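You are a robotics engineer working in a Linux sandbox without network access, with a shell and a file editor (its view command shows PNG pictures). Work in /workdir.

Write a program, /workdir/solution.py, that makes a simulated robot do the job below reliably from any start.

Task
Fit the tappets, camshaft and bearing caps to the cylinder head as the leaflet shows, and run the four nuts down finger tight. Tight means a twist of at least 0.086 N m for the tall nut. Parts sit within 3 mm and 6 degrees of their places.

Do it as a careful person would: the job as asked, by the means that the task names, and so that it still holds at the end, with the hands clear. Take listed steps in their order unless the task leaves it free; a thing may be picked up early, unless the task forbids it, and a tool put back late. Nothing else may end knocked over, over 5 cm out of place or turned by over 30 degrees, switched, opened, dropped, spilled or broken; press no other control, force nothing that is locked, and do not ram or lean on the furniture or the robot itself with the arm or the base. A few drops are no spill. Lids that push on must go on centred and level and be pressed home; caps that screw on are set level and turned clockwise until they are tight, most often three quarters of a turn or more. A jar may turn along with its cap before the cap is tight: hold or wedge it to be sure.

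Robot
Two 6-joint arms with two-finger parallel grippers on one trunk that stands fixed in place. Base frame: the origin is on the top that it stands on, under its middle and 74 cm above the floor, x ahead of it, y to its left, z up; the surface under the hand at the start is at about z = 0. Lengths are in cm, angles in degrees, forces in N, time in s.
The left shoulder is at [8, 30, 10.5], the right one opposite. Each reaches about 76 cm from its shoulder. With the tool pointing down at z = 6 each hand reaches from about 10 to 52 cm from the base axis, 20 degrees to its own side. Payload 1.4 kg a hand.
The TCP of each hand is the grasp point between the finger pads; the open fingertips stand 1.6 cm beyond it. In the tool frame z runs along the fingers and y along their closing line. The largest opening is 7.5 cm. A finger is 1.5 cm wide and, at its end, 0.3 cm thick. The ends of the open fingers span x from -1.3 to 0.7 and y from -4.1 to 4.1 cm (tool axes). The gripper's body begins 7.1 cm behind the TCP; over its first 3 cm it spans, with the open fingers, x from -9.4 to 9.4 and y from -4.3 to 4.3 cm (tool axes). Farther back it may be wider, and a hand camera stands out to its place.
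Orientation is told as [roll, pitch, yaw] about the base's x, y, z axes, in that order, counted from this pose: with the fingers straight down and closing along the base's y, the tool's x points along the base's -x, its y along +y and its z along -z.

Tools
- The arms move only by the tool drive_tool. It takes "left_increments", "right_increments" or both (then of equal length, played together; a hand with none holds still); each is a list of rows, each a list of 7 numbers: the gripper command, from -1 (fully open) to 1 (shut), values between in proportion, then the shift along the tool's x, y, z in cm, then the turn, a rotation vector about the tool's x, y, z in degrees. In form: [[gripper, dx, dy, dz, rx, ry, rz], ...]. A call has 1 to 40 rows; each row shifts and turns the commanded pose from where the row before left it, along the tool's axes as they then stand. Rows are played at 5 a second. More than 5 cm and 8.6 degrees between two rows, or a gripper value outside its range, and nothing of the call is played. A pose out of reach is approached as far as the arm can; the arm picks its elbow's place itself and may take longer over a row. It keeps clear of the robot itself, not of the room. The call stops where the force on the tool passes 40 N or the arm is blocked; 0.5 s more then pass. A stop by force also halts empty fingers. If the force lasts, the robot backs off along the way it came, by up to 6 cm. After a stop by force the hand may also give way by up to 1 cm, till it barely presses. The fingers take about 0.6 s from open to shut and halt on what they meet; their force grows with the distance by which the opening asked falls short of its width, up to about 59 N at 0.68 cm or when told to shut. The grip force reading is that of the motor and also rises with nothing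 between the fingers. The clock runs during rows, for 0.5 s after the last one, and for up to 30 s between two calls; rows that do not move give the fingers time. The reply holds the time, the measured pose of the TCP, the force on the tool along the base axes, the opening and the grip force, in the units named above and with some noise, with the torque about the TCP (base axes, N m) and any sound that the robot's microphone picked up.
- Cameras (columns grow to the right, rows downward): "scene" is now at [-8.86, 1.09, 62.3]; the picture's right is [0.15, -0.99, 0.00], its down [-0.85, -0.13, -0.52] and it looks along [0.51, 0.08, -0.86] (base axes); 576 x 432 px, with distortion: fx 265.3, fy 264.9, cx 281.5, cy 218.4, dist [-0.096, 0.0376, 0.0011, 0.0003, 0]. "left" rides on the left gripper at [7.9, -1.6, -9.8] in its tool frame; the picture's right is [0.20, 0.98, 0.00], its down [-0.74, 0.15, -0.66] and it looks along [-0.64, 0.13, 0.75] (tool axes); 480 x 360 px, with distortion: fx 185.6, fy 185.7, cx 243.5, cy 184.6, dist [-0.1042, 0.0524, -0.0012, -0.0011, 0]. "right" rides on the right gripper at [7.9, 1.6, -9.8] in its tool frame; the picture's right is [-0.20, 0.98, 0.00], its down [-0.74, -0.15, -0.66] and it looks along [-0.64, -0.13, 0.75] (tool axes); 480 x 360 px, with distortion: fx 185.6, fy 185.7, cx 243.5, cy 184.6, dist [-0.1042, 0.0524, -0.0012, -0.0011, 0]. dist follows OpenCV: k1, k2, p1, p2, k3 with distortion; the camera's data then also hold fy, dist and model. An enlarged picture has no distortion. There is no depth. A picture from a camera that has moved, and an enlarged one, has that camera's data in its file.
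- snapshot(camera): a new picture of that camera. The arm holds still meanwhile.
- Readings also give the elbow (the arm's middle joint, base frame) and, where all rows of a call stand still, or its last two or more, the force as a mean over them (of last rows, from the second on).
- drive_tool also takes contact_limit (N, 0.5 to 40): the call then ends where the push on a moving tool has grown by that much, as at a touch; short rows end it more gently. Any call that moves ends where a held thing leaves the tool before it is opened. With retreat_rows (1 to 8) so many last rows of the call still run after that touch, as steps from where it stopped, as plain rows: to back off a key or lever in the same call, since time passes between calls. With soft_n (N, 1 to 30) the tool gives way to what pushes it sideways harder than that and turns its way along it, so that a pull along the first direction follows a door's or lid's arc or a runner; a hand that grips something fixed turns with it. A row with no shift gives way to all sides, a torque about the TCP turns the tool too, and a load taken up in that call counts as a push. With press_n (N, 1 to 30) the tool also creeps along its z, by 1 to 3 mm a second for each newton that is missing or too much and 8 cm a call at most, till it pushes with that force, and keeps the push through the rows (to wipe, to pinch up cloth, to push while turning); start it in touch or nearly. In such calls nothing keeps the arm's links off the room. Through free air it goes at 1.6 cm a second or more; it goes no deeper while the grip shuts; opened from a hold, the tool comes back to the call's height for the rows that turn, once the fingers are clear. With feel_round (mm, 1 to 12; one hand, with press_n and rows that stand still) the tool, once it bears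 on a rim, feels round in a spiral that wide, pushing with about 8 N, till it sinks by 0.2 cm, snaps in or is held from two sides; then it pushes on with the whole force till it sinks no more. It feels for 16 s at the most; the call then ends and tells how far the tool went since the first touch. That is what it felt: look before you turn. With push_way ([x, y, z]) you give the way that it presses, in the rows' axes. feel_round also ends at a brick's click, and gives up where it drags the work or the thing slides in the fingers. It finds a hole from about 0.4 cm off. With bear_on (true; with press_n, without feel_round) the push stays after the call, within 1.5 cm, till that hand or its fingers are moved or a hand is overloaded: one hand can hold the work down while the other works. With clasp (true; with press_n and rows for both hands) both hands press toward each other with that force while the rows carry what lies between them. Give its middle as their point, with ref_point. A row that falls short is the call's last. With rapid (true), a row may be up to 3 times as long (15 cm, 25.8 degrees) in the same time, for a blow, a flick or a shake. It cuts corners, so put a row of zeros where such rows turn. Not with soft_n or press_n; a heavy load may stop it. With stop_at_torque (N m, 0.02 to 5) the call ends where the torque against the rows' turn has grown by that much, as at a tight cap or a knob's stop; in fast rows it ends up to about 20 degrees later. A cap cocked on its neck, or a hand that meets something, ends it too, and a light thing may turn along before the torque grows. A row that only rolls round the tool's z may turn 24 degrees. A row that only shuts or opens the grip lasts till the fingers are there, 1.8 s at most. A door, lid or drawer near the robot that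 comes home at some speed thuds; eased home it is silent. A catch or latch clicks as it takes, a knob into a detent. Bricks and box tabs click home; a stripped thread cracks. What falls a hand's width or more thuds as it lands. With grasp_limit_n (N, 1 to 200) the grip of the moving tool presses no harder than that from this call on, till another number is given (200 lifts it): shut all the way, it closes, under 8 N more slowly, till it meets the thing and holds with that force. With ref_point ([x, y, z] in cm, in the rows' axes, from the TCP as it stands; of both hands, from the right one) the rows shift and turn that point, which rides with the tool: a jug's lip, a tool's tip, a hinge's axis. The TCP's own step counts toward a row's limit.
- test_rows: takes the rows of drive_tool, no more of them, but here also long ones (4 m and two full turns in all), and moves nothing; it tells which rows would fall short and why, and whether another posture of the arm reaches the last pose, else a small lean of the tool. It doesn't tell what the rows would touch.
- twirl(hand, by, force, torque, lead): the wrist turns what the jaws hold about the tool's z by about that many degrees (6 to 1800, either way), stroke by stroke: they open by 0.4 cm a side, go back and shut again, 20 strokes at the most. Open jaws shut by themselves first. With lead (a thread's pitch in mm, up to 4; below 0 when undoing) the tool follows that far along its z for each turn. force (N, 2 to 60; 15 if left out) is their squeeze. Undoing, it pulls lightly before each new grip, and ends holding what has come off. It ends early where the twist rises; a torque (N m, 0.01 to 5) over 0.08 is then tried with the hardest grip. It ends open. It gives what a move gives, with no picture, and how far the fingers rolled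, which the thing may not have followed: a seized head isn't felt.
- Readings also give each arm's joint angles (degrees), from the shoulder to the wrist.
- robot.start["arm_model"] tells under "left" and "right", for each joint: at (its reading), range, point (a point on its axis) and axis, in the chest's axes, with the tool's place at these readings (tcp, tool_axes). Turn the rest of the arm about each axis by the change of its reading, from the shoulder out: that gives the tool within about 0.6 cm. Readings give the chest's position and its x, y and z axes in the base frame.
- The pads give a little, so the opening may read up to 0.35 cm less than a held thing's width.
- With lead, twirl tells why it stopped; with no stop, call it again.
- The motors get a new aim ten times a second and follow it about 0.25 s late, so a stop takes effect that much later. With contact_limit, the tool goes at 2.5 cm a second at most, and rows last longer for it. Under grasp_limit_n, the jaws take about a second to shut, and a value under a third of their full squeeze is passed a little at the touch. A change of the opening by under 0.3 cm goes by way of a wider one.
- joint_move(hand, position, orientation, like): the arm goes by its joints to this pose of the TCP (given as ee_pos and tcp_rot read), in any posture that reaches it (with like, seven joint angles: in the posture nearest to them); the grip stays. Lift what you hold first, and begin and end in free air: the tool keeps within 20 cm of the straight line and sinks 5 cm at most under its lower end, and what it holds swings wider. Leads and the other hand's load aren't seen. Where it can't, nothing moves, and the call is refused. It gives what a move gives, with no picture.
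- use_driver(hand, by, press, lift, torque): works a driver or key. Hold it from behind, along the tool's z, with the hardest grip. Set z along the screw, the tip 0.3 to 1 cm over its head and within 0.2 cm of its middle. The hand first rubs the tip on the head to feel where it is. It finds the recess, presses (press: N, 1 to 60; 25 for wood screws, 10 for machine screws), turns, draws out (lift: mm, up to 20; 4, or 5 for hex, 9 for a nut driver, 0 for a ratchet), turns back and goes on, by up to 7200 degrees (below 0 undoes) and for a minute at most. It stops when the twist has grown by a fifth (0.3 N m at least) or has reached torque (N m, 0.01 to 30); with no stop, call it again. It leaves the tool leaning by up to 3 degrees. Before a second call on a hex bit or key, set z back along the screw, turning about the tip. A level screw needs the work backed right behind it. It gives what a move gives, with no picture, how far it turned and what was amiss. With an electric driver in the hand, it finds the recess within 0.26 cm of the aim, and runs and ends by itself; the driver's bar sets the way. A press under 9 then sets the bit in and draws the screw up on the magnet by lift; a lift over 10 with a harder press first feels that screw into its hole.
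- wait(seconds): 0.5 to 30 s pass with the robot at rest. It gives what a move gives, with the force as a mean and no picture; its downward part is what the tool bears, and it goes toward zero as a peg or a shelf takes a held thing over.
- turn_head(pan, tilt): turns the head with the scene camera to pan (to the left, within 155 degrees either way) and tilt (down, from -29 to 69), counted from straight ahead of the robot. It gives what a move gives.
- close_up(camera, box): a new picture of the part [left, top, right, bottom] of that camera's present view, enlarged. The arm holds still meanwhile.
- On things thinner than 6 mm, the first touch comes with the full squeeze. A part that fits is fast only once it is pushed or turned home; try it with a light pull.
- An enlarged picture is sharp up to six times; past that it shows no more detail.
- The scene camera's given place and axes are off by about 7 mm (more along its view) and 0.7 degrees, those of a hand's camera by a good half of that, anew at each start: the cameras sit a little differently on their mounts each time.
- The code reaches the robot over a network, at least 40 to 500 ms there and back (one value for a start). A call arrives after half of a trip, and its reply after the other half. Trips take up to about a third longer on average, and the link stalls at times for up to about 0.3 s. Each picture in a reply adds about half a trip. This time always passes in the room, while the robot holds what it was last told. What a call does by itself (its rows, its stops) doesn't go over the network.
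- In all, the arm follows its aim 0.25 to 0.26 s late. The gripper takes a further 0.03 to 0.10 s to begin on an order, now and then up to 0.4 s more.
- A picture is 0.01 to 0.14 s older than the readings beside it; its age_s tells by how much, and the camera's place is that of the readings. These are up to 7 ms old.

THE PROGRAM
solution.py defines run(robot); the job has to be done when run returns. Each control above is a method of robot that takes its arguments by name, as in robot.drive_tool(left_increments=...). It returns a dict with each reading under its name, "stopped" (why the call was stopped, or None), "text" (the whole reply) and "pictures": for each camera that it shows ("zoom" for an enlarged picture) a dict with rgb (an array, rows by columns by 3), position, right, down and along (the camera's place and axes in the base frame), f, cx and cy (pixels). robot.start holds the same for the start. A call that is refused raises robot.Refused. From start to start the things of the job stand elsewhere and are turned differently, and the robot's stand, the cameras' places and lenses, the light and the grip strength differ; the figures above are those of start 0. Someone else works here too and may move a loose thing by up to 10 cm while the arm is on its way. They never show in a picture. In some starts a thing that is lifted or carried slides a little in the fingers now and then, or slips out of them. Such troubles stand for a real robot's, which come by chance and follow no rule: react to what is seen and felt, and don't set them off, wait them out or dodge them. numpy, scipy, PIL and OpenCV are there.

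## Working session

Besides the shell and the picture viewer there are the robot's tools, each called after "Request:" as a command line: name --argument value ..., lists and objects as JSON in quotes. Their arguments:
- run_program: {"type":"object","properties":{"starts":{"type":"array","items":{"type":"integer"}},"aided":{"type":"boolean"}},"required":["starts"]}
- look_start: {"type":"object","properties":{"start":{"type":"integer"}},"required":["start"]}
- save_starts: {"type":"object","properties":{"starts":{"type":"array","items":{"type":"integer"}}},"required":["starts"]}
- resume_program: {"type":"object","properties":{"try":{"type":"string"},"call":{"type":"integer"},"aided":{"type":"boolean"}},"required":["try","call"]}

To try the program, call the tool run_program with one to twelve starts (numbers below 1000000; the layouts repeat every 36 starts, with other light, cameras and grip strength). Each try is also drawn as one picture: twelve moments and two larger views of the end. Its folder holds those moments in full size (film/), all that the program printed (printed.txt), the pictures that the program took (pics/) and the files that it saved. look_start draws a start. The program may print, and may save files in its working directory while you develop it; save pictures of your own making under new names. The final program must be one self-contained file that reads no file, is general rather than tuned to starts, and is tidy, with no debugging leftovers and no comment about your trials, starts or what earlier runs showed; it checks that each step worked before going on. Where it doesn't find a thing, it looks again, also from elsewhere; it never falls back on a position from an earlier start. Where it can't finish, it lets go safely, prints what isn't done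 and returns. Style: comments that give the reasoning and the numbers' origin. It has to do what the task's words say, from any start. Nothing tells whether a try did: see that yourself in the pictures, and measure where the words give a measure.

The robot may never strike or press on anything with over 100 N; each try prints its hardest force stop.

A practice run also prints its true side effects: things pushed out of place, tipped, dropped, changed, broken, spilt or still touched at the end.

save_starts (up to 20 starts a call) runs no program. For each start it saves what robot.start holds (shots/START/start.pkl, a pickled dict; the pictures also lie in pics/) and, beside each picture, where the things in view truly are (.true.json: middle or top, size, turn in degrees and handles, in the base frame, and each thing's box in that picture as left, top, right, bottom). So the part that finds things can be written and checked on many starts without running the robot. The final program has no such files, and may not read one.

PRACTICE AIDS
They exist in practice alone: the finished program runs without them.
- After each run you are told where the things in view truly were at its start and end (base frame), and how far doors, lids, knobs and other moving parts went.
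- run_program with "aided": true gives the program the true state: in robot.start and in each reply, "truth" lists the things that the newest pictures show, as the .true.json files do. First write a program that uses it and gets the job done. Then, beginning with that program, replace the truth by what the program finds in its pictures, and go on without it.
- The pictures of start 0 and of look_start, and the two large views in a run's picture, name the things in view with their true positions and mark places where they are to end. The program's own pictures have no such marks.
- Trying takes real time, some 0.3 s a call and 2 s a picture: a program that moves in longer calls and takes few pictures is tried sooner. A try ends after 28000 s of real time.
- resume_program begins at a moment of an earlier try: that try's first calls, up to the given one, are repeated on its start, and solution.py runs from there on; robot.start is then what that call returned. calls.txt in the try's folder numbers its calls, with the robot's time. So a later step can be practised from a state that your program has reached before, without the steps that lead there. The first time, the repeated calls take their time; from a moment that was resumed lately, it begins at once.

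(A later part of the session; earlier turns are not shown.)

```bash
cd /workdir && cat src/e_arm.py src/f_eyes.py
```

```text
# ---------------------------------------------------------------- the arm: its bulk and its motion

class Trouble(Exception):
    """A step did not work out; whoever catches it looks again and tries anew."""


def finger_balls():
    """Balls (x, y, z, radius) that fill one finger, y counted from its inner face."""
    balls, z = [], FINGER_TIP - 0.15
    while z > FINGER[-1, 0]:
        back, thick = (np.interp(-z, -FINGER[:, 0], FINGER[:, i]) for i in (1, 2))
        r, step = thick / 2, max(0.4, 0.55 * thick)
        xs = np.linspace(back + r, FINGER_FRONT - r, 2 + int((FINGER_FRONT - back - thick) / step))
        balls += [(x, r, z, r) for x in xs]
        z -= step
    return np.array(balls)


FINGER_BALLS = finger_balls()
# The gripper's plate and motor, and the camera on its stalk, from the robot's description.
HAND_BALLS = np.array([(x, y, -8.7, 2.0) for x in (-7.6, -5.3, -3, -0.7) for y in (-2.6, 0, 2.6)]
                      + [(-4.4, 0, z, 3.4) for z in (-11.5, -14, -16.6)]
                      + [(x, 0, -12, 1.8) for x in (0.5, 3, 5.5)])
CAMERA_RADIUS, LINK_RADIUS = 2.4, 3.8


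def balls_of(model, step=0.45):
    """Points (x, y, z, 0) spread over the edges of a model's solids."""
    points = []
    for solid in model.solids:
        for face in ConvexHull(solid.corners).simplices:
            for a, b in itertools.combinations(solid.corners[face], 2):
                points += list(np.linspace(a, b, 2 + int(np.linalg.norm(b - a) / step)))
    points = np.array(points)
    points = points[np.unique(np.floor(points / step), axis=0, return_index=True)[1]]
    return np.c_[points, np.zeros(len(points))]


def clearance(centres, radii, solids, floor=0.0, enough=3.0):
    """For each row of balls the least gap to the solids and the level `floor`, counted up to `enough`."""
    flat = centres.reshape(-1, 3)
    gaps = np.minimum(centres[..., 2] - radii - floor, enough).ravel()
    radii = np.broadcast_to(radii, centres.shape[:-1]).ravel()
    rise = flat[:, 2] - radii - enough
    order = np.argsort(rise)
    for solid in solids:
        low, high = solid.corners.min(0), solid.corners.max(0)
        near = order[:np.searchsorted(rise, high[2], sorter=order)]
        for axis in (1, 0):
            near = near[np.abs(flat[near, axis] - (low[axis] + high[axis]) / 2)
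                        < (high[axis] - low[axis]) / 2 + radii[near] + enough]
        if len(near):
            outside = np.linalg.norm(np.maximum(np.maximum(low - flat[near], flat[near] - high), 0), axis=1)
            inside = solid.distance(flat[near])
            distance = np.where(outside > 0, np.maximum(outside, inside), inside)
            gaps[near] = np.minimum(gaps[near], distance - radii[near])
    return gaps.reshape(centres.shape[:-1]).min(-1)


def way_of(corners):
    """Postures from corner to corner, without the first, at most 1.5 cm apart at the hand."""
    return np.concatenate([np.linspace(a, b, 2 + int(np.abs((b - a) * LEVERS).sum() / 1.5))[1:]
                           for a, b in zip(corners, corners[1:])])


def apart(q, other):
    """Roughly by how many cm postures differ from another."""
    return np.linalg.norm((q - other) * LEVERS, axis=-1)


def drawn_back(T, distance):
    """Tool poses moved as nearly upward as they can be without a finger brushing what lies between the two."""
    way = unit(Z - T[..., 2:3, 1] * T[..., :3, 1])
    return poses(T[..., :3, 3] + distance * way, T[..., :3, :3])


LEVERS = np.radians([40, 35, 30, 22, 17, 10])  # cm that the hand's far parts move for a degree of each joint
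FRICTION = np.array([0.22, 0.62, 0.5, 0.3, 0.38, 0.35])  # degrees by which each joint trails its command
PLAY = np.array([0.135, 0, 0, 0, 0.035, 0.04])  # degrees by which a link trails its motor; weight holds the others
STIFFNESS = np.array([80, 80, 80, 10, 10, 10]) * 100 * np.pi / 180  # N cm for a degree off the command
WIDEST = 7.5


class Arm:
    """One arm. Postures are in motor degrees; tool poses are true ones, as far as the calibration knows."""

    def __init__(self, robot, side):
        self.robot, self.side = robot, side
        self.chain = Chain(robot.start, side)
        self.q = self.first_q = self.chain.solve(read_pose(robot.start, side))
        self.play = np.zeros(6)
        self.note(robot.start)
        self.aim = self.q.copy()  # the commanded posture, which the robot keeps but does not tell
        self.asked, self.left_over = WIDEST, np.eye(4)
        self.told_mount = inv(read_pose(robot.start, side)) @ View(robot.start["pictures"][side]).read
        self.mount = self.told_mount
        self.errors = np.zeros(13)  # six joint offsets, the give of four joints under the hand's weight, a shift
        self.load = None  # the balls of a held thing, in the tool's axes
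        self.weight, self.weight_at = 0.0, np.zeros(3)
        self.adrift = False  # a stop has made the command uncertain
        self.snags = []  # postures in which a grasp has lately failed

    def note_pose(self, T):
        q = self.chain.solve(T)
        self.q, self.play = q, np.clip(self.play - (q - self.q), -PLAY, PLAY)

    def note(self, reply):
        self.note_pose(read_pose(reply, self.side))
        self.opening = reply[self.side + "_opening"]
        self.force = np.array(reply[self.side + "_contact_force"])
        self.moment = np.array(reply[self.side + "_moment"])

    def bent(self, q, errors=None):
        """The true joint angles at motor angles q."""
        errors = self.errors if errors is None else errors
        joints, R = self.chain.frame(q)
        hand = joints[..., 3, :] + 6 * R[..., 2]
        hinge = spin(2, q[..., 0])[..., 1]
        axes = np.stack([hinge, hinge, hinge, (R @ spin(2, -q[..., 5]))[..., 0]], -2)
        levers = (np.cross(hand[..., None, :] - joints, -Z) * axes).sum(-1)
        true = q + errors[:6]
        true[..., 1:5] += errors[6:10] * levers
        return true

    def tool(self, q=None, errors=None):
        errors = self.errors if errors is None else errors
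        return pose(errors[10:]) @ self.chain.tool(self.bent(self.q + self.play if q is None else q, errors))

    def posture(self, T):
        q = true = self.chain.solve(pose(-self.errors[10:]) @ T)
        for _ in range(2):
            q = true - (self.bent(q) - q)
        return q

    def balls(self, q, opening, load=None):
        """Centres (postures x balls x 3) and radii of the balls that fill the hand, and centres along the arm."""
        fingers = [FINGER_BALLS * [1, s, 1, 1] + [0, s * opening / 2, 0, 0] for s in (-1, 1)]
        own = np.concatenate(fingers + [HAND_BALLS, [np.r_[self.mount[:3, 3], CAMERA_RADIUS]]]
                             + ([] if load is None else [load]))
        joints, R = self.chain.frame(self.bent(np.atleast_2d(q)))
        joints += self.errors[10:]
        hand = joints[:, 3:] + (own[:, :3] + self.chain.reach) @ R.transpose(0, 2, 1)
        links = [np.linspace(joints[:, i], joints[:, i + 1], n, axis=1) for i, n in ((0, 6), (1, 7), (2, 2))]
        return hand, own[:, 3], np.concatenate(links, 1)

    def gaps(self, q, solids, opening=None, load=None, tips=0.0):
        """For each posture the least gap to the solids and the mat, and from the hand to its own arm.

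        The fingertips and the load are credited with `tips` cm above the mat, where they are meant to come near it.
        """
        hand, radii, links = self.balls(q, self.opening if opening is None else opening, load)
        floor = np.where(radii < 0.4, -tips, 0.0)
        own = [self.chain.base + z * Z for z in (2, 6, 10)]
        own = np.concatenate([np.broadcast_to(own, (len(links), 3, 3)), links[:, :5]], 1)
        from_own = np.linalg.norm(hand[:, ::2, None] - own[:, None], axis=-1).min(-1) - radii[::2]
        return np.minimum.reduce([clearance(hand, radii, solids, floor), clearance(links[:, 2:], LINK_RADIUS, solids),
                                  from_own.min(-1) - LINK_RADIUS - 2.5])

    def solids(self, q=None):
        """This arm as others have to see it."""
        q = self.q if q is None else q
        joints = self.chain.frame(self.bent(q))[0] + self.errors[10:]
        T = self.tool(q)
        links = [drum(a - 4 * unit(b - a), b + 4 * unit(b - a), 4.8, 8) for a, b in zip(joints, joints[1:])]
        hand = [box((-9.4, 1), (-6.5, 6.5), (-19, -5)), drum(self.mount[:3, 3] + X, (0, 0, -12), 2.6, 8)]
        foot = drum(self.chain.base, self.chain.base + 13 * Z, 5.5, 8)
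        return [foot] + links + moved(hand + Fingers(self.opening).screens, T)

    def give(self, q, force, point=(0, 0, 0)):
        """Degrees by which the command must lead q for a point of the tool to bear with that force (N)."""
        arm = self.chain.tool(q)[:3, :3] @ np.asarray(point, float)
        return self.chain.jacobian(q).T @ np.r_[force, np.cross(arm, force)] / STIFFNESS

    def command(self, q):
        """The command that holds the arm at q with its load."""
        return q + self.give(q, self.weight * Z, self.weight_at) if self.weight else q

    def rows(self, postures, openings):
        """The rows through postures, and what their rounding leaves over. The robot counts in hundredths, and
        rows add up, so each row makes good the rounding of the one before."""
        tools, scale = self.chain.tool(np.array(postures)), np.r_[1, 1, 1, np.degrees([1, 1, 1])]
        T, rows = tools[0] @ self.left_over, []
        for target, opening in zip(tools[1:], openings):
            row = (gap(T, target) * scale).round(2)
            T = nudge(T, row / scale)
            rows.append([float(1 - 2 * opening / WIDEST), *row.tolist()])
        return rows, inv(tools[-1]) @ T

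    def barred(self, aims, opening):
        """The first posture on a way at which the robot's own guard against touching itself would halt, or None."""
        path = np.r_[[self.aim], way_of([self.aim, *aims])]
        path = path[np.linspace(0, len(path) - 1, min(len(path), 41)).round().astype(int)]
        reply = self.robot.test_rows(**{self.side + "_increments": self.rows(path, [opening] * len(path))[0]})
        short = re.search(r"row (\d+)", reply["text"])
        return path[int(short[1])] if short else None

    def drive(self, aims, openings=None, step=3.0, **options):
        """Play commanded postures, in rows of at most `step` cm. Tells whether the robot stopped early."""
        path, asked = [self.aim], []
        for i, aim in enumerate(aims):
            aim = np.clip(aim, self.chain.limits[:, 0] + 0.2, self.chain.limits[:, 1] - 0.2)
            self.asked = self.asked if openings is None else openings[i]
            for n in itertools.count(1):
                part = np.linspace(path[-1], aim, n + 1)
                T = self.chain.tool(part)
                steps = np.array([gap(a, b) for a, b in zip(T, T[1:])]).reshape(-1, 2, 3)
                if (np.linalg.norm(steps, axis=-1) < (step, np.radians(8.4))).all():  # a row may turn by 8.6 degrees
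                    break
            path += list(part[1:])
            asked += [self.asked] * n
        rows, self.left_over = self.rows(path, asked)
        for first in range(0, len(rows), 40):
            chunk = rows[first:first + 40]
            reply = self.robot.drive_tool(**{self.side + "_increments": chunk}, **options)
            self.note(reply)
            self.aim = path[first + len(chunk)]
            if reply["stopped"] or "out of reach" in reply["text"]:
                slipped = self.load is not None and "left the tool" in reply["text"]
                self.weight *= not slipped
                self.aim, self.adrift = self.command(self.q), True  # after a stop it lies about where the tool is
                if slipped:
                    raise Trouble("a part slipped out of the fingers")
                return True
        return False

    def aims_for(self, postures):
        """The commands for a move along postures: each joint's leads by its friction, so that it arrives."""
        aims, before = [], self.q + self.play
        lead = np.clip(self.aim - self.command(before), -FRICTION, FRICTION)
        for q in postures:
            moves = np.abs(q - before) > 0.12
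            lead = np.where(moves, (FRICTION + PLAY) * np.sign(q - before), 0.7 * lead)
            aims.append(self.command(q) + lead)
            before = np.where(moves, q, before)
        return aims

    def glide(self, postures, step=3.0, **options):
        return self.drive(self.aims_for(postures), step=step, **options)

    def straight(self, T, step=1.5, **options):
        """Move the tool in a straight line to T."""
        start = self.tool()
        d = gap(start, T)
        n = 1 + int(max(np.linalg.norm(d[:3]) / step, np.degrees(np.linalg.norm(d[3:])) / 6))
        postures = self.posture(np.array([nudge(start, d * (i + 1) / n) for i in range(n)]))
        if np.isnan(postures).any():
            raise Trouble("a straight move leaves the arm's reach")
        return self.glide(postures, step=2 * step, **options)

    def settle(self, T, tolerance=0.06, tries=4):
        """Come to rest at T in free air. A dying shake frees each joint from its friction."""
        q = self.posture(T)
        if np.isnan(q).any():
            raise Trouble("a pose is out of the arm's reach")
        for _ in range(tries):
            rest = self.command(q)
            self.drive([rest + (-1) ** i * FRICTION * (2 - 0.17 * i) for i in range(8)] + [rest])
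            # The arm now stands at its command, so a difference is an error in what we hold the command to be.
            off, self.play, self.adrift = self.q - q, np.zeros(6), False
            self.aim = self.aim + np.where(np.abs(off) > FRICTION, 0.9, 0.4) * off
            miss = self.tool()[:3, 3] - T[:3, 3]
            if np.linalg.norm(miss * [1, 1, 0.4]) < tolerance:
                break

    def land(self, T, tolerance=0.06, tries=5):
        """Come down onto T. The joints stop short by their friction, but by the same each time that they come
        from the same side: so back off and come again, with the miss taken off."""
        q = self.posture(T)
        back = self.posture(up(T, 0.7)) - q
        if np.isnan(back).any():
            raise Trouble("a pose is out of the arm's reach")
        back = np.where(back < 0, -1, 1) * np.maximum(np.abs(back), 0.5)
        lead = -np.sign(back) * (FRICTION + PLAY)
        for _ in range(tries):
            rest = self.command(q)
            self.drive([rest + back - lead] * 2 + [rest + back / 2 + lead, rest + lead, rest + lead])
            lead -= 0.5 * (self.q + self.play - q)
            if np.linalg.norm((self.tool() - T)[:3, 3] * [1, 1, 0.15]) < tolerance:
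                break

    def push(self, start, end, step=0.4, **options):
        """Go on as far as from one tool pose to the other, the command keeping its present lead."""
        d = gap(start, end)
        n = 1 + int(max(np.linalg.norm(d[:3]) / step, np.degrees(np.linalg.norm(d[3:])) / 6))
        postures = self.posture(np.array([nudge(start, d * i / n) for i in range(n + 1)]))
        if np.isnan(postures).any():
            raise Trouble("a straight move leaves the arm's reach")
        return self.drive(self.aim + postures[1:] - postures[0], **options)

    def lower(self, T):
        """Push down to the height of T. Where friction or a rim holds the tool back, the command goes on by up to
        7 mm, which is about 6 N. Tells how far above T the tool has stayed."""
        for most in (np.inf, 0.35, 0.35):
            above = self.tool()[2, 3] - T[2, 3]
            if above > 0.15:
                self.push(up(T, above), up(T, above - min(above, most)), 0.3)
        return self.tool()[2, 3] - T[2, 3]

    def grip(self, opening, rows=4, **options):
        self.drive([self.aim] * rows, [opening] * rows, **options)

    def unload(self):
        """Leave the load's weight to what it rests on, or the hand would spring up as it opens."""
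        if self.weight:
            bearing = self.command(self.q) - self.q
            self.weight = 0.0
            self.drive(np.linspace(self.aim, self.aim - bearing, 5))

    def route(self, goal, solids, margin=1.5, opening=None, onward=()):
        """Corner postures of a free way to the goal, or None. Near its ends it may be as tight as they are.

        The robot's guard has to allow it, and the postures `onward` too; where it halts one way, no other is tried.
        """
        start, rng, halts = self.q, np.random.default_rng(0), []
        ends = self.gaps(np.array([start, goal]), solids, opening, self.load)

        def free(corners):
            q, whole = way_of([start, *corners]), way_of([start, *corners, *onward])
            if any(apart(whole, halt).min() < min(2, apart(start, halt) / 2) for halt in halts):
                return False
            far = [np.abs((q - end) * LEVERS).sum(1) for end in (start, goal)]
            need = np.minimum(margin, np.minimum(ends[0] + 0.1 * far[0], ends[1] + 0.1 * far[1]) - 0.25)
            if any((self.gaps(q[i::3], solids, opening, self.load) < need[i::3]).any() for i in range(min(3, len(q)))):
                return False
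            halt = self.barred(self.aims_for([*corners, *onward]), self.asked if opening is None else opening)
            if halt is not None:
                halts.append(halt)
            return halt is None

        if free([goal]):
            return [goal]
        # Detours: two postures along the way, raised at the shoulder and otherwise varied.
        for spread in (0.5, 1.0, 2.0):
            share = np.sort(rng.choice([0, 0, 0.3, 0.5, 0.7, 1, 1], (150, 2)), axis=1)[..., None]
            change = rng.normal(0, spread, (150, 1, 6)) * [3, 6, 10, 12, 6, 12] - [0, 12 * spread, 0, 0, 0, 0]
            vias = start + share * (goal - start) + change + rng.normal(0, 3 * spread, (150, 2, 6))
            vias = np.clip(vias, self.chain.limits[:, 0] + 4, self.chain.limits[:, 1] - 4)
            vias = vias[self.gaps(vias.reshape(-1, 6), solids, opening, self.load).reshape(-1, 2).min(1) > margin]
            ways = [[a, b, goal] for a, b in vias]
            for way in sorted(ways, key=lambda way: apart(np.array(way), [start, *way[:-1]]).sum()):
                if len(halts) < 20 and free(way):
                    return way
        return None

    def travel(self, goal, solids, margin=1.5, step=3.5):
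        way = None if np.isnan(goal).any() else self.route(goal, solids, margin)
        if way is None:
            raise Trouble(f"no free way for the {self.side} arm")
        if self.glide(way, step):
            raise Trouble(f"the {self.side} arm was stopped on its way")


# ---------------------------------------------------------------- cameras and calibration

class Eye:
    """A camera, on an arm or (without one) on the pole. Its views carry `pose`, where it truly was."""

    def __init__(self, robot, name, arm=None):
        self.robot, self.name, self.arm = robot, name, arm
        picture = robot.start["pictures"][name]
        self.size = np.array(picture["rgb"].shape[1::-1], float)
        self.f, self.c = picture["f"], np.array([picture["cx"], picture["cy"]])
        self.bulge = picture["dist"][:2]
        self.error = np.eye(4)  # the pole camera's true place in its told axes
        self.read = View(picture).read

    def where(self):
        return self.arm.tool() @ self.arm.mount if self.arm else self.read @ self.error

    def develop(self, picture):
        view = View(picture)
        self.read, view.eye = view.read, self
        if self.arm:
            self.arm.note_pose(view.read @ inv(self.arm.told_mount))
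            view.q = self.arm.q + self.arm.play
            view.fingers = moved(Fingers(self.arm.opening).screens, inv(self.arm.mount))
        else:
            view.fingers = []
        view.pose = self.where()
        return view

    def snapshot(self):
        return self.develop(self.robot.snapshot(camera=self.name)["pictures"][self.name])

    def pixels(self, points, camera=None):
        """Where points show in the plain picture, and which of them lie in it."""
        q = apply(inv(self.where() if camera is None else camera), points)
        xy = q[..., :2] / np.maximum(q[..., 2:], 1e-3)
        r2 = np.minimum((xy ** 2).sum(-1, keepdims=True), 1.5)
        pixels = self.c + self.f * xy * (1 + self.bulge[0] * r2 + self.bulge[1] * r2 ** 2)
        return pixels, (q[..., 2] > 2) & ((pixels > 0) & (pixels < self.size)).all(-1)

    def zoom(self, points, margin=0.0, widest=1.0):
        """A close-up of the points with `margin` cm round them, at most that share of the picture wide."""
        points = np.atleast_2d(points)
        pixels, shown = self.pixels(points)
        if not shown.any():
            raise Trouble(f"the {self.name} camera does not face what it should look at")
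        low, high = pixels[shown].min(0), pixels[shown].max(0)
        pad = 2 * margin * self.f / np.linalg.norm(points[shown].mean(0) - self.where()[:3, 3])
        size = self.size * np.clip(((high - low + pad) / self.size).max(), 1 / 6, widest)
        corner = np.clip((low + high - size) / 2, 0, self.size - size)
        frame = [int(round(v)) for v in (*corner, *(corner + size))]
        return self.develop(self.robot.close_up(camera=self.name, box=frame)["pictures"]["zoom"])


def loosened(info, T, shift, degrees):
    """What is known of a model at T in a camera's axes, if that camera is itself unsure by so much."""
    A = adjoint(inv(T))
    return np.linalg.inv(np.linalg.inv(info + 1e-3 * np.eye(6)) + A @ np.linalg.inv(prior_of(shift, degrees)) @ A.T)


class Calibration:
    """Joint errors, camera mounts and the head's place, solved together from all sightings so far."""

    # How far each unknown may be off at first: joint offsets (degrees; the wrist has the large ones), their give
    # (degrees for a cm of the hand's lever), the arm's place (cm), and a camera's place (cm) and turn (degrees).
    ARM = np.r_[0.5, 0.4, 0.5, 2.5, 2.5, 3.0, 0.004, 0.004, 0.008, 0.015, [0.2] * 3, [0.35] * 6]
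    GIVE = np.array([0.013, 0.013, 0.013, 0.045])
    POLE = np.r_[0.6, 0.6, 1.0, [0.6] * 3]

    def __init__(self, eyes, head):
        self.eyes, self.first_head, self.head = eyes, head, head
        self.spans = {"left": slice(0, 19), "right": slice(19, 38), "scene": slice(38, 44)}
        self.scale = np.r_[self.ARM, self.ARM, self.POLE, 3.0, 3.0, 5.0]
        self.x = np.zeros(len(self.scale))
        self.sightings = {name: [] for name in eyes}

    def add(self, view, fit, of_head=True):
        """A fit of the head or, in a hand's camera, of that hand's fingers."""
        slack = (0.02, 0.05) if not of_head else (0.05, 0.17) if view.eye.arm else (0.1, 0.1)
        weight = np.linalg.cholesky(loosened(fit.info, fit.T, *slack)).T
        self.sightings[view.eye.name].append((view.q if view.eye.arm else view.read, inv(fit.T), weight, of_head))

    def unpack(self, x, name):
        """A camera's joint errors and mount, and the head's pose."""
        values = x * self.scale
        own, arm = values[self.spans[name]], self.eyes[name].arm
        mount = nudge(arm.told_mount if arm else np.eye(4), np.r_[own[-6:-3], np.radians(own[-3:])])
        if arm:  # the readings are right where the arm first stood, whatever the offsets are
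            own[6:10] += self.GIVE
            own[10:13] += (arm.chain.tool(arm.first_q) - arm.chain.tool(arm.first_q + own[:6]))[:3, 3]
        return own[:-6], mount, self.first_head @ flat_pose(values[-3], values[-2], 0, values[-1])

    def misses(self, x, name):
        errors, mount, head = self.unpack(x, name)
        arm = self.eyes[name].arm
        at, seen, weight, of_head = (np.array(column) for column in zip(*self.sightings[name]))
        carrier = arm.tool(at, errors) if arm else at
        D = seen @ np.where(of_head[:, None, None], np.linalg.inv(carrier @ mount) @ head, inv(mount))
        return np.einsum("nij,nj->ni", weight, np.c_[D[:, :3, 3], turn_of(D[:, :3, :3])])

    def solve(self):
        n = len(self.x)
        for _ in range(5):
            A, b = np.eye(n), -self.x
            for name in (name for name in self.eyes if self.sightings[name]):
                miss = self.misses(self.x, name)
                trust = 1 / (1 + (miss ** 2).sum(1) / 30)  # a sighting that disagrees with the rest counts less
                J = np.zeros(miss.shape + (n,))
                for i in np.r_[self.spans[name], n - 3:n]:
                    J[..., i] = (self.misses(self.x + 1e-4 * np.eye(n)[i], name) - miss) / 1e-4
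                A += np.einsum("s,sij,sik->jk", trust, J, J)
                b = b - np.einsum("s,sij,si->j", trust, J, miss)
            self.x = self.x + np.linalg.solve(A, b)
        for name, eye in self.eyes.items():
            errors, mount, self.head = self.unpack(self.x, name)
            if eye.arm:
                eye.arm.errors, eye.arm.mount = errors, mount
            else:
                eye.error = mount
```

```bash
cd /workdir && cat src/g_cell.py src/h_find.py
```

```text
# ---------------------------------------------------------------- the work cell: what stands where

SIDES = {"left": 1, "right": -1}
# The camera's pole with its foot and the strip that it hides behind itself, and the plates that the arms stand on.
STAND = [drum((0, 0, 0), (0, 0, 5), 5.3, 12), drum((0, 0, 0), (-8, 0, 36), 2.6, 8)]
STAND += [box((-35, -9), (-1.5, 1.5), (0, 45))]
STAND += [box((1.5, 9.1), (y - 10.2, y + 10.2), (0, 0.8)) for y in (-30, 30)]
# Until the parts are found, any spot of the mat may hold one, the camshaft's sprocket being the tallest.
ANY_PART = [box((-20, 80), (-80, 80), (0, 5.5))]
EITHER_WAY = (np.eye(4), flat_pose(0, 2.5, 0, 180))  # the head's plate looks the same end for end


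def on_plane(view, pixels, z):
    """Where the rays through the pixels meet the level z, and which of them go down at all."""
    rays = view.ray(pixels) @ view.pose[:3, :3].T
    down = rays[..., 2] < -0.05
    return view.pose[:3, 3] + rays * ((z - view.pose[2, 3]) / np.minimum(rays[..., 2], -0.05))[..., None], down


def grid_of(view):
    return np.stack(np.meshgrid(np.arange(view.size[0]), np.arange(view.size[1])), -1)


def head_in(view, model):
    """The head in a view from the pole, found by the two red ends of its plate."""
    r, g, b = np.log(view.soft(0.6) + 12).transpose(2, 0, 1)
    red = cv2.dilate(((r - g > 0.35) & (g - b < 0.3)).astype(np.uint8), np.ones((2, 2)))
    ends = [(x, y, 0.6) for x in np.arange(-5.5, 6) for y in (-14.3, -13.3, 15.9, 16.9)]
    beside = [(x, y, 0.6) for x in np.arange(-5.5, 6) for y in (-18, -6, 8, 20.5)]
    places = np.array([(x, y, 0) for x in np.arange(5, 55.0) for y in np.arange(-35, 36.0)])
    ranked = []
    for yaw in range(0, 180, 5):
        pixels = view.pixel(apply(inv(view.pose), places[:, None] + np.r_[ends, beside] @ about(Z, yaw).T))
        u, v = np.clip(np.rint(pixels).astype(int), 0, view.size - 1).transpose(2, 0, 1)
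        hits = red[v, u].reshape(len(places), 2, -1, 4).mean(2)
        # Each end counts by its root, so that two half hidden ends beat one patch of something red.
        score = np.sqrt(hits[:, 0, :2].mean(1)) + np.sqrt(hits[:, 0, 2:].mean(1)) - 2 * hits[:, 1].mean(1)
        ranked.append((score.max(), yaw, places[score.argmax()]))
    ranked.sort(key=lambda entry: -entry[0])
    guesses = [inv(view.pose) @ flat_pose(*place, yaw) @ T for _, yaw, place in ranked[:5] for T in EITHER_WAY]
    return search(view, model, guesses, prior_of((3, 3, 1), (1, 1, 6)), 4.0, tries=6)


def levelled(T):
    """The nearest pose that stands upright on the mat."""
    return flat_pose(T[0, 3], T[1, 3], 0, yaw_of(T[:3, 0]))


def postures_at(arm, points, lean, side, roll):
    """The postures, where it has any, for the tool at the points, its tip leaning outward and sideways, and rolled."""
    bearing = np.degrees(np.arctan2(*(points - arm.chain.base)[:, 1::-1].T))
    q = arm.posture(poses(points, spin(2, bearing) @ spin(1, -lean) @ TOOL_DOWN @ spin(0, side) @ spin(2, roll)))
    return q[arm.chain.room(q) > 3]


def parked(arm, bearing=20.0):
    """The arm folded up over its own corner, turned outward by the bearing."""
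    return np.array([SIDES[arm.side] * bearing, -25, 115, 65, 90, 0])


class Part:
    """A loose part: lying at `rests`, or held by `arm` at `held` in the tool's axes."""

    def __init__(self, model, rests, sure=0.0, askew=False):
        self.model, self.rests = model, rests
        self.sure = sure  # by how much its fits so far, added up, have beaten those of it turned over
        self.handled = False
        self.arm = self.held = None
        self.place = None  # its place on the head, once it is fitted there
        self.askew = askew  # it has fallen onto something and may lean any way
        self.threaded = self.snug = self.tight = False  # of a nut: it has run down some, met the cap, and been checked

    @property
    def pose(self):
        return self.arm.tool() @ self.held if self.arm else self.rests

    @property
    def middle(self):
        return apply(self.pose, self.model.middle)

    def solids(self):
        return moved(self.model.solids, self.pose)


class Cell:
    """The robot and everything it knows of the table."""

    def __init__(self, robot):
        self.robot = robot
        self.arms = {side: Arm(robot, side) for side in SIDES}
        self.eyes = {side: Eye(robot, side, arm) for side, arm in self.arms.items()}
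        self.eyes["scene"] = Eye(robot, "scene")
        self.head_model, self.leaflet_model = Head(), Leaflet()
        self.calibration = self.leaflet = self.mat = None
        self.parts = []
        self.unknown = ANY_PART
        self.rng = np.random.default_rng(1)

    @property
    def head(self):
        return self.calibration.head

    def fixtures(self):
        solids = list(STAND)
        if self.calibration:
            solids += moved(self.head_model.bulk + rest_solids(), self.head)
        if self.leaflet is not None:
            solids += moved(self.leaflet_model.solids, self.leaflet)
        if self.mat is not None:  # a wall stands along the mat's far edge
            far = min(apply(inv(self.head), self.mat.corners)[:, 0].max(), 47.0) - 1
            solids.append(box((far, far + 10), (-120, 120), (0, 120)).moved(self.head))
        return solids

    def part_solids(self, but=None):
        return [solid for part in self.parts if part is not but for solid in part.solids()]

    def other(self, arm):
        return next(other for other in self.arms.values() if other is not arm)

    def obstacles(self, arm, but=None, others=None):
        """All that is in an arm's way; `others` is a posture that the other arm will have by then."""
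        loose = [s for part in self.parts if part is not but and not part.arm for s in part.solids()]
        return self.fixtures() + loose + self.unknown + self.other(arm).solids(others)

    def park(self, arm, bearing=20.0):
        goal = parked(arm, bearing)
        if np.abs(arm.q - goal).max() > 3:
            arm.travel(goal, self.obstacles(arm), 2.5)
        if arm.adrift:
            arm.settle(arm.tool(goal), 0.15, 3)

    def aim_scene(self, pan, tilt=60.0):
        self.robot.turn_head(pan=float(pan), tilt=float(tilt))
        return self.eyes["scene"].snapshot()

    def find_head(self):
        eye = self.eyes["scene"]
        for pan in (0, 30, -30, 60, -60):
            view = self.aim_scene(pan)
            fit = head_in(view, self.head_model)
            if fit.score < 0.55:
                continue
            rough = view.pose @ fit.T
            view = eye.zoom(apply(rough, self.head_model.plate.corners), 5.0)
            guesses = [inv(view.pose) @ rough @ T for T in EITHER_WAY]
            fit = search(view, self.head_model, guesses, prior_of(2, 2), 2.0)
            if fit.score > 0.6:
                self.calibration = Calibration(self.eyes, levelled(view.pose @ fit.T))
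                self.calibration.add(view, fit)
                self.calibration.solve()
                return
        raise Trouble("the cylinder head is not to be seen")

    def sight_fingers(self, arm):
        """Pin the hand camera's place against the open fingers."""
        model = Fingers(arm.opening)
        tips = [(x, s * model.half, z) for s in (-1, 1) for x, z in ((0.6, 1.5), (-2.7, -1), (0.6, -4))]
        view = self.eyes[arm.side].zoom(apply(arm.tool(), tips), 1.5)
        T = inv(arm.mount)
        reach = 1.2 * view.f / np.linalg.norm(T[:3, 3])
        starts = [swung(view, T, shift) for _, shift in best_shifts(view, model, T, reach, count=2)]
        fit = max((fit_edges(view, model, start, prior_of(0.4, 0.4), 12, (), T) for start in starts + [T]),
                  key=lambda fit: fit.score)
        if fit.score > 0.6:
            self.calibration.add(view, fit, of_head=False)
        return fit

    def bodies(self, but=None):
        """The parts, the rest and the head, without the margins that keep a hand off them."""
        solids = rest_solids() + self.head_model.solids * (but is not self.head_model)
        return self.part_solids(but) + moved(solids, self.head)

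    def screens(self, view, but=None):
        """What may hide a thing from a view, in its camera's axes."""
        return moved(self.bodies(but), inv(view.pose)) + view.fingers

    def sight_head(self, arm, near=None, unsure=False):
        """Fit the head in a hand's camera, note the sighting, and give the head's pose as this arm has it."""
        eye = self.eyes[arm.side]
        if near is None:
            view = eye.zoom(apply(self.head, self.head_model.edges(10 * Z).arrays()[0]), 1.0, 0.7 if unsure else 0.5)
        else:
            view = eye.zoom(near, 7.0, 0.5)
        T, screens = inv(view.pose) @ self.head, self.screens(view, self.head_model)
        middle = apply(inv(T), view.ray(view.size / 2) * np.linalg.norm(apply(T, 7 * Z)) * 0.9)
        if unsure:  # the roll joint has the largest error
            guesses = [inv(arm.mount) @ pose(R=about(Z, roll)) @ arm.mount @ T for roll in (0, -3, 3, -6, 6)]
            fit = search(view, self.head_model, guesses, prior_of(2, 4), 4.0, screens, point=middle)
        else:
            # Fitted parts may hide most of it; the calibration then has to make up for what does not show.
            point = middle if near is None else apply(inv(self.head), near)
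            prior = prior_of(0.7, 1.5) if near is None else prior_at(T, 0.15, 0.5, point)
            fit = search(view, self.head_model, [T], prior, 1.0 if near is None else 0.5, screens, 2, point)
        self.shown(view, self.head_model, fit, screens)  # dev
        if fit.score < 0.6 or fit.count < (100 if near is None else 20):
            return None
        self.calibration.add(view, fit)
        return view.pose @ fit.T

    def calibrate(self, arm, count=6):
        """Look at the head from postures that differ as much as they can, at first from well away."""
        self.sight_fingers(arm)
        n, rng, eye = 1500, self.rng, self.eyes[arm.side]
        points = apply(self.head, rng.uniform((-18, -22, 4), (8, 22, 22), (n, 3)))
        q = postures_at(arm, points, rng.uniform(-5, 40, n), rng.normal(0, 10, n), rng.uniform(-100, 100, n))
        marks = apply(self.head, [(x, y, 8) for x in (-4, 4) for y in (-11, -6, 0, 6, 13)])
        cameras = arm.tool(q) @ arm.mount
        pixels = np.array([eye.pixels(marks, camera)[0] for camera in cameras])
        facing = (np.abs(pixels / eye.size - (0.5, 0.35)) < 0.27).all(-1).mean(1)
        q = q[(facing > 0.55) & (cameras[:, 2, 3] > 17)]
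        done = []
        for _ in range(2 * count):
            solids = self.obstacles(arm)
            margin = 2.9 if len(done) < 2 else 2.0
            unlike = np.min([np.linalg.norm((q - p) / [20, 15, 20, 15, 10, 50], axis=1) for p in done], axis=0) \
                if done else arm.tool(q)[:, 2, 3]
            unlike[arm.gaps(q, solids) < margin] = -1
            if len(done) == count or unlike.max() < 0:
                break
            goal, q = q[unlike.argmax()], np.delete(q, unlike.argmax(), 0)
            if arm.route(goal, solids, margin) is None:
                continue
            arm.travel(goal, solids, margin)
            if self.sight_head(arm, unsure=len(done) < 4) is not None:
                done.append(goal)
                self.calibration.solve()
        if len(done) < 3:
            raise Trouble(f"the {arm.side} camera does not make out the head")


# ---------------------------------------------------------------- finding the loose parts

def greenness(view, sigma=0.8):
    """Log of green over red: about 0.45 on the mat and 0 on metal, whatever the light."""
    soft = view.soft(sigma)
    return np.log((soft[..., 1] + 12) / (soft[..., 0] + 12))


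def silhouette(view, solids, grow=0.0):
    """The pixels that solids (base axes) cover, each grown by so many cm."""
    mask = np.zeros(view.size[::-1], np.uint8)
    for solid in solids:
        q = apply(inv(view.pose), solid.corners)
        front, back = q[q[:, 2] >= 2], q[q[:, 2] < 2]
        if len(front):
            share = (2 - front[:, 2:]) / (back[:, 2] - front[:, 2:])  # cut off 2 cm before the lens
            q = np.r_[front, (front[:, None] + (back - front[:, None]) * share[..., None]).reshape(-1, 3)]
            pixels = view.pixel(q[:, None] + ring_points((0, 0, 0), grow, 6)).reshape(-1, 2)
            cv2.fillConvexPoly(mask, cv2.convexHull(np.rint(pixels).astype(np.int32)), 1)
    return mask > 0


def mat_in(view):
    """The mat as a thin solid: the hull of the picture's large green areas."""
    green = greenness(view, 1.5)
    green = (green > np.percentile(green, 90) - 0.17).astype(np.uint8)
    _, labels, stats, _ = cv2.connectedComponentsWithStats(cv2.erode(green, np.ones((3, 3))))
    ground, down = on_plane(view, grid_of(view), 0.0)
    points = ground[down & (labels > 0) & (stats[labels, cv2.CC_STAT_AREA] > 300)][:, :2]
    outline = cv2.approxPolyDP(cv2.convexHull(points.astype(np.float32)), 1.0, True)[:, 0]
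    return Solid([(x, y, z) for x, y in outline for z in (-50, 50)])


def leaflet_in(view, model, head, screens):
    """The card stands behind the head and faces the same way, give or take."""
    guesses = [inv(view.pose) @ head @ flat_pose(x, y, 0, yaw)
               for x in (27, 34) for y in (-6, 6) for yaw in (-10, 0, 10)]
    return search(view, model, guesses, prior_of((6, 6, 0.5), (0.7, 0.7, 6)), 8.0, screens, 8, 13 * Z)


def lying(model, lie, yaw, spot):
    """A model in one of its ways to lie, turned by the yaw, with its middle over the spot."""
    T = flat_pose(0, 0, 0, yaw) @ lie
    return pose((np.asarray(spot) - apply(T, model.middle)) * [1, 1, 0]) @ T


class Patch:
    """A connected part of a picture that shows something unknown, lying on the mat or on one of the solids."""

    def __init__(self, view, mask, solids=()):
        self.view, self.mask, pixels = view, mask, np.argwhere(mask)[:, ::-1]
        level, some = 1.2, pixels[::1 + len(pixels) // 60]  # the middle of a part is about 1.2 cm over its support
        if solids:
            levels = np.arange(15, level, -0.5)
            near = clearance(np.array([on_plane(view, some, z)[0] for z in levels])[..., None, :], 0.0, solids) < level
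            level = max(levels[np.maximum.accumulate(near).mean(1) > 0.4], default=level)
        self.points = on_plane(view, pixels, level)[0]
        self.middle = self.points.mean(0)
        self.area = len(pixels) * (np.linalg.norm(self.middle - view.pose[:3, 3]) / view.f) ** 2
        way = np.linalg.eigh(np.cov((self.points - self.middle)[:, :2].T) + 1e-6 * np.eye(2))[1][:, 1]
        self.yaw, self.length = yaw_of(way), np.ptp(self.points[:, :2] @ way)
        colours = np.log(view.soft(0.7)[mask] + 12)
        self.brass = np.mean(colours[:, 0] - colours[:, 2] > 0.45)

    def yaw_for(self, model):
        """A long part lies along a long patch; of any other it tells no direction."""
        return self.yaw if min(model.length, self.length) > 5 else None


def patches_of(view, mask, solids=()):
    """The patches of a mask that are no mere specks, the largest first."""
    count, labels, stats, _ = cv2.connectedComponentsWithStats(mask.astype(np.uint8))
    found = [Patch(view, labels == i, solids) for i in range(1, count) if stats[i, cv2.CC_STAT_AREA] > 5]
    return sorted((patch for patch in found if patch.area > 0.6), key=lambda patch: -patch.area)


class Finder(Cell):
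    """Looks for the loose parts."""

    def __init__(self, robot):
        super().__init__(robot)
        self.large, self.small = Tappet("large tappet", 1.45), Tappet("small tappet", 1.2)
        self.camshaft, self.cap, self.nut = Camshaft(), Cap(), Nut()
        self.wanted = {self.large: 2, self.small: 2, self.camshaft: 1, self.cap: 2, self.nut: 4}
        self.lost = set()  # the kinds of part that have been dropped, and so may lie in any way
        self.doubted = []  # parts that were not as the pole had seen them
        self.unseen = None

    def missing(self):
        return [model for model, count in self.wanted.items() if sum(p.model is model for p in self.parts) < count]

    def on_head(self, T):
        x, y, z = apply(inv(self.head), T[:3, 3])
        return abs(x) < 7 and -14 < y < 17 and z > 4

    def known(self, view):
        """All that a view should show, apart from the camera's own housing."""
        arms = [s for arm in self.arms.values() for s in arm.solids() if s.distance(view.pose[:3, 3]) > 1]
        return self.fixtures() + self.part_solids() + arms

    def find_room(self):
        """The mat with the wall behind it, and the leaflet."""
        bearing = yaw_of(apply(self.head, 30 * X))
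        for pan, tilt in ((0, 60), (bearing, 50), (bearing - 20, 45), (bearing + 20, 55)):
            view = self.aim_scene(pan, tilt)
            if self.mat is None:
                self.mat = mat_in(view)
            screens = moved([s for arm in self.arms.values() for s in arm.solids()], inv(view.pose))
            fit = leaflet_in(view, self.leaflet_model, self.head, screens)
            self.shown(view, self.leaflet_model, fit, screens)  # dev
            if fit.score > 0.6 and fit.count > 80:
                self.leaflet = levelled(view.pose @ fit.T)
                return
        raise Trouble("the leaflet is not to be seen")

    def strange(self, view):
        """For each pixel 1 where bare mat should show and does not, -1 where it does, and 0 elsewhere."""
        ground, down = on_plane(view, grid_of(view), 0.0)
        free = down & (self.mat.distance(ground) < -2.5) & ~silhouette(view, self.known(view), 0.6)
        if free.sum() < 100:
            return np.zeros(free.shape, int)
        green, light = greenness(view), view.soft(0.8)[..., 1]
        strange = (green < np.median(green[free]) - 0.15) | (light < 0.3 * np.median(light[free]))
        return np.where(cv2.morphologyEx(strange.astype(np.uint8), cv2.MORPH_CLOSE, np.ones((3, 3))), 1, -1) * free

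    def patches(self, view):
        return patches_of(view, self.strange(view) > 0)

    def fit_part(self, view, model, guesses, reach, screens, prior=None, tries=3, any_roll=True):
        """The best fit from guesses in base axes. Without a prior the part is taken to lie level as guessed."""
        def level(T):
            return prior_at(view.pose @ T, (2, 2, 0.15), (0.5, 0.5, 10), model.middle)

        fit = search(view, model, [inv(view.pose) @ T for T in guesses], level if prior is None else prior,
                     reach, screens, tries, model.middle, isinstance(model, Tappet))
        if isinstance(model, Camshaft) and any_roll and fit.score > 0.3:  # only the lobes show how it is rolled
            rolled = [fit.T @ pose(R=about(Y, roll)) for roll in range(0, 360, 30)]
            fit = best_of(fit_edges(view, model, T, prior_of(0.3, (1, 15, 2)), 5.0, screens) for T in rolled)
            other = fit_edges(view, model, fit.T @ flat_pose(0, 0, 0, 180), prior_of(0.3, (1, 15, 2)), 5.0, screens)
            fit = other if other.merit > fit.merit + 0.03 else fit  # and only the collars which end is which
        return fit

    def admit(self, eye, model, T):
        """Note a part that has been seen from afar, unless this sight from the pole has been of no use before."""
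        middle = apply(T, model.middle)
        if not eye.arm and any(p.model is model and np.linalg.norm(p.middle - middle) < 1.5 for p in self.doubted):
            return False
        self.parts.append(Part(model, T, float(model not in self.lost and T[2, 2] > 0.9)))
        return True

    def lies_at(self, model, rank, spot, yaw=None):
        """Guesses for a part in one of its lies; `yaw` is the direction of its length, if that is known."""
        lie, period = model.lies[rank]
        yaws = range(0, max(period, 1), 15) if yaw is None else \
            [yaw + flip + off for flip in range(0, period, 180) for off in (0, -6, 6, -14, 14)]
        return [lying(model, lie, yaw, spot) for yaw in yaws]

    def identify(self, view, patch):
        """Note the small part that explains the patch, if there is one. It is upright unless it clearly is not."""
        screens = moved(self.known(view), inv(view.pose))
        models = [m for m in self.missing() if (m is self.nut) == (patch.brass > 0.4) or patch.length > 5]
        best = (0.0, None, None)
        for rank in range(3):
            for model in models:
                likely = rank == 0 or model in self.lost
                if model is self.camshaft or rank >= len(model.lies) or (not likely and best[0] > 0.6):
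                    continue
                guesses = self.lies_at(model, rank, patch.middle, patch.yaw_for(model))
                fit = self.fit_part(view, model, guesses, 1.0 + 0.5 * min(abs(model.length - patch.length), 8), screens)
                T = view.pose @ fit.T
                covered = (silhouette(view, moved(model.solids, T), 0.2) & patch.mask).sum() / patch.mask.sum()
                merit = fit.merit * min(1.0, 0.75 + covered / 2) * (covered > 0.1) - 0.1 * (not likely)
                self.shown(view, model, fit, screens, f"rank {rank} merit {merit:.2f} covered {covered:.2f}")  # dev
                if merit > best[0]:
                    best = (merit, model, T)
        return best[0] > 0.55 and self.admit(view.eye, *best[1:])

    def find_camshaft(self, view, patches):
        """Much of it may be hidden: try every way that it could lie through a patch without crossing bare mat."""
        strange = self.strange(view)
        strange[cv2.dilate((strange > 0).astype(np.uint8), np.ones((3, 3))) > 0] = 1
        yaws = np.arange(0, 180, 4.0)
        ways = spin(2, yaws)[:, None, :, 1]
        spots = np.array([patch.middle for patch in patches[:8]])
        spots += (view.pose[:3, 3] - spots) * 0.8 / (view.pose[2, 3] - 1.2)  # its axis is about 2 cm up
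        middles = spots[:, None, None] + ways * np.arange(-12, 12.5)[:, None]
        points = middles[..., None, :] + ways[..., None, :] * np.linspace(-11.5, 11.5, 24)[:, None]
        pixels = np.rint(view.pixel(apply(inv(view.pose), points))).astype(int)
        u, v = np.moveaxis(np.clip(pixels, 0, view.size - 1), -1, 0)
        seen = strange[v, u] * view.inside(pixels)
        merit = (seen > 0).sum(-1) - 2 * (seen < 0).sum(-1) + 4 * np.minimum(clearance(points, 1.1, self.fixtures()), 0)
        for _ in range(2):
            best = np.unravel_index(merit.argmax(), merit.shape)
            if merit[best] < 2:
                return
            spot, yaw = middles[best], yaws[best[1]]
            merit[(np.linalg.norm(middles - spot, axis=-1) < 5) & (np.abs(wrap(yaws - yaw, 180)) < 15)[:, None]] = 0
            if self.check_camshaft(view.eye, self.lies_at(self.camshaft, 0, spot, yaw), 3.0):
                return

    def check_camshaft(self, eye, guesses, reach, prior=None):
        view = eye.zoom(apply(guesses[0], corners_of(self.camshaft.solids)), 1 + reach)
        screens = moved(self.known(view), inv(view.pose))
        fit = self.fit_part(view, self.camshaft, guesses, reach, screens, prior, 6)
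        self.shown(view, self.camshaft, fit, screens)  # dev
        return fit.score > 0.65 and fit.count > 80 and self.admit(eye, self.camshaft, view.pose @ fit.T)

    def scan(self, eye):
        """Take a picture, and a close-up of each patch in it."""
        view = eye.snapshot()
        hidden = silhouette(view, self.known(view), 1.5)
        q = apply(inv(view.pose), self.unseen)
        u, v = np.clip(np.rint(view.pixel(q)).astype(int), 0, view.size - 1).T
        self.unseen = self.unseen[hidden[v, u] | (q[:, 2] < 2) | ~view.inside(view.pixel(q), 10)]
        patches = self.patches(view)
        if self.camshaft in self.missing() and patches and patches[0].length > 11:
            self.find_camshaft(view, patches)
        for patch in self.patches(view)[:20]:
            if self.missing() in ([], [self.camshaft]):
                break
            if silhouette(view, self.known(view), 0.6)[patch.mask].mean() > 0.8:
                continue
            close, reach = eye.zoom(patch.points, 3.0), 1.5 + patch.length / 2
            for _ in range(3):  # parts that lie close together make one patch
                near = [p for p in self.patches(close) if np.linalg.norm(p.middle - patch.middle) < reach]
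                if not (near and self.identify(close, near[0])):
                    break
        if self.camshaft in self.missing() and self.patches(view):
            self.find_camshaft(view, self.patches(view))

    def go_and_see(self, points, screens, worth, heights=(10, 26)):
        """Take the camera that can see the points best to them, and give its arm; `worth` rates the rays to them."""
        n, rng, views = 2000, self.rng, []
        for arm in self.arms.values():
            spots = rng.choice(points, n) + rng.uniform((-12, -12, heights[0]), (8, 12, heights[1]), (n, 3))
            q = postures_at(arm, spots, rng.uniform(-10, 50, n), rng.normal(0, 12, n), rng.uniform(-110, 110, n))
            q = np.r_[q[:200], [parked(arm)]]
            eye, hiding = self.eyes[arm.side], screens + self.other(arm).solids()
            for posture in q[arm.gaps(q, self.obstacles(arm)) > 2.5]:
                camera = arm.tool(posture) @ arm.mount
                pixels, shown = eye.pixels(points, camera)
                shown &= (np.abs(pixels / eye.size - (0.5, 0.27)) < (0.4, 0.21)).all(1)  # above the fingers
                shown[shown] = in_sight(camera[:3, 3], points[shown], hiding)
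                views.append((worth(points[shown] - camera[:3, 3]).sum(), arm, posture))
        for merit, arm, posture in sorted(views, key=lambda view: -view[0])[:5]:
            if merit > 0 and arm.route(posture, self.obstacles(arm), 2.5):
                arm.travel(posture, self.obstacles(arm), 2.5)
                return arm
        return None

    def survey(self):
        """Find the parts on the mat anew, from the pole."""
        for arm in self.arms.values():
            self.park(arm)
        self.parts, self.unknown = [part for part in self.parts if self.on_head(part.pose)], ANY_PART
        cells = np.array([(x, y, 1.0) for x in np.arange(-15, 75, 2.0) for y in np.arange(-70, 71, 2.0)])
        reach = np.min([np.linalg.norm(cells - arm.chain.base, axis=1) for arm in self.arms.values()], axis=0)
        cells = cells[(self.mat.distance(cells) < -3) & (reach > 7) & (reach < 60)]
        self.unseen = cells[clearance(cells[:, None], 0.0, self.fixtures(), -9) > 0.7]
        self.aim_scene(0)
        if self.camshaft in self.missing():
            rest = self.head @ REST
            self.check_camshaft(self.eyes["scene"], [rest, rest @ flat_pose(0, 0, 0, 180)], 1.0, prior_of(0.3, 1))
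        self.scan(self.eyes["scene"])

    def search_hidden(self):
        """Look behind the parked arms, then with the hands wherever the pole can't see."""
        if self.missing():
            for arm in self.arms.values():
                self.park(arm, -15)
            self.scan(self.eyes["scene"])
            for arm in self.arms.values():
                self.park(arm)
        for _ in range(10):
            if not self.missing() or not len(self.unseen):
                break
            screens = [Solid(s.corners, s.planes - (0, 0, 0, 0.7)) for s in self.fixtures()]
            arm = self.go_and_see(self.unseen, screens, lambda rays: np.linalg.norm(rays, axis=1) < 50)
            self.note("viewpoint", arm and arm.side, len(self.unseen), [m.name for m in self.missing()])  # dev
            if arm:
                self.scan(self.eyes[arm.side])
                self.park(arm)
```

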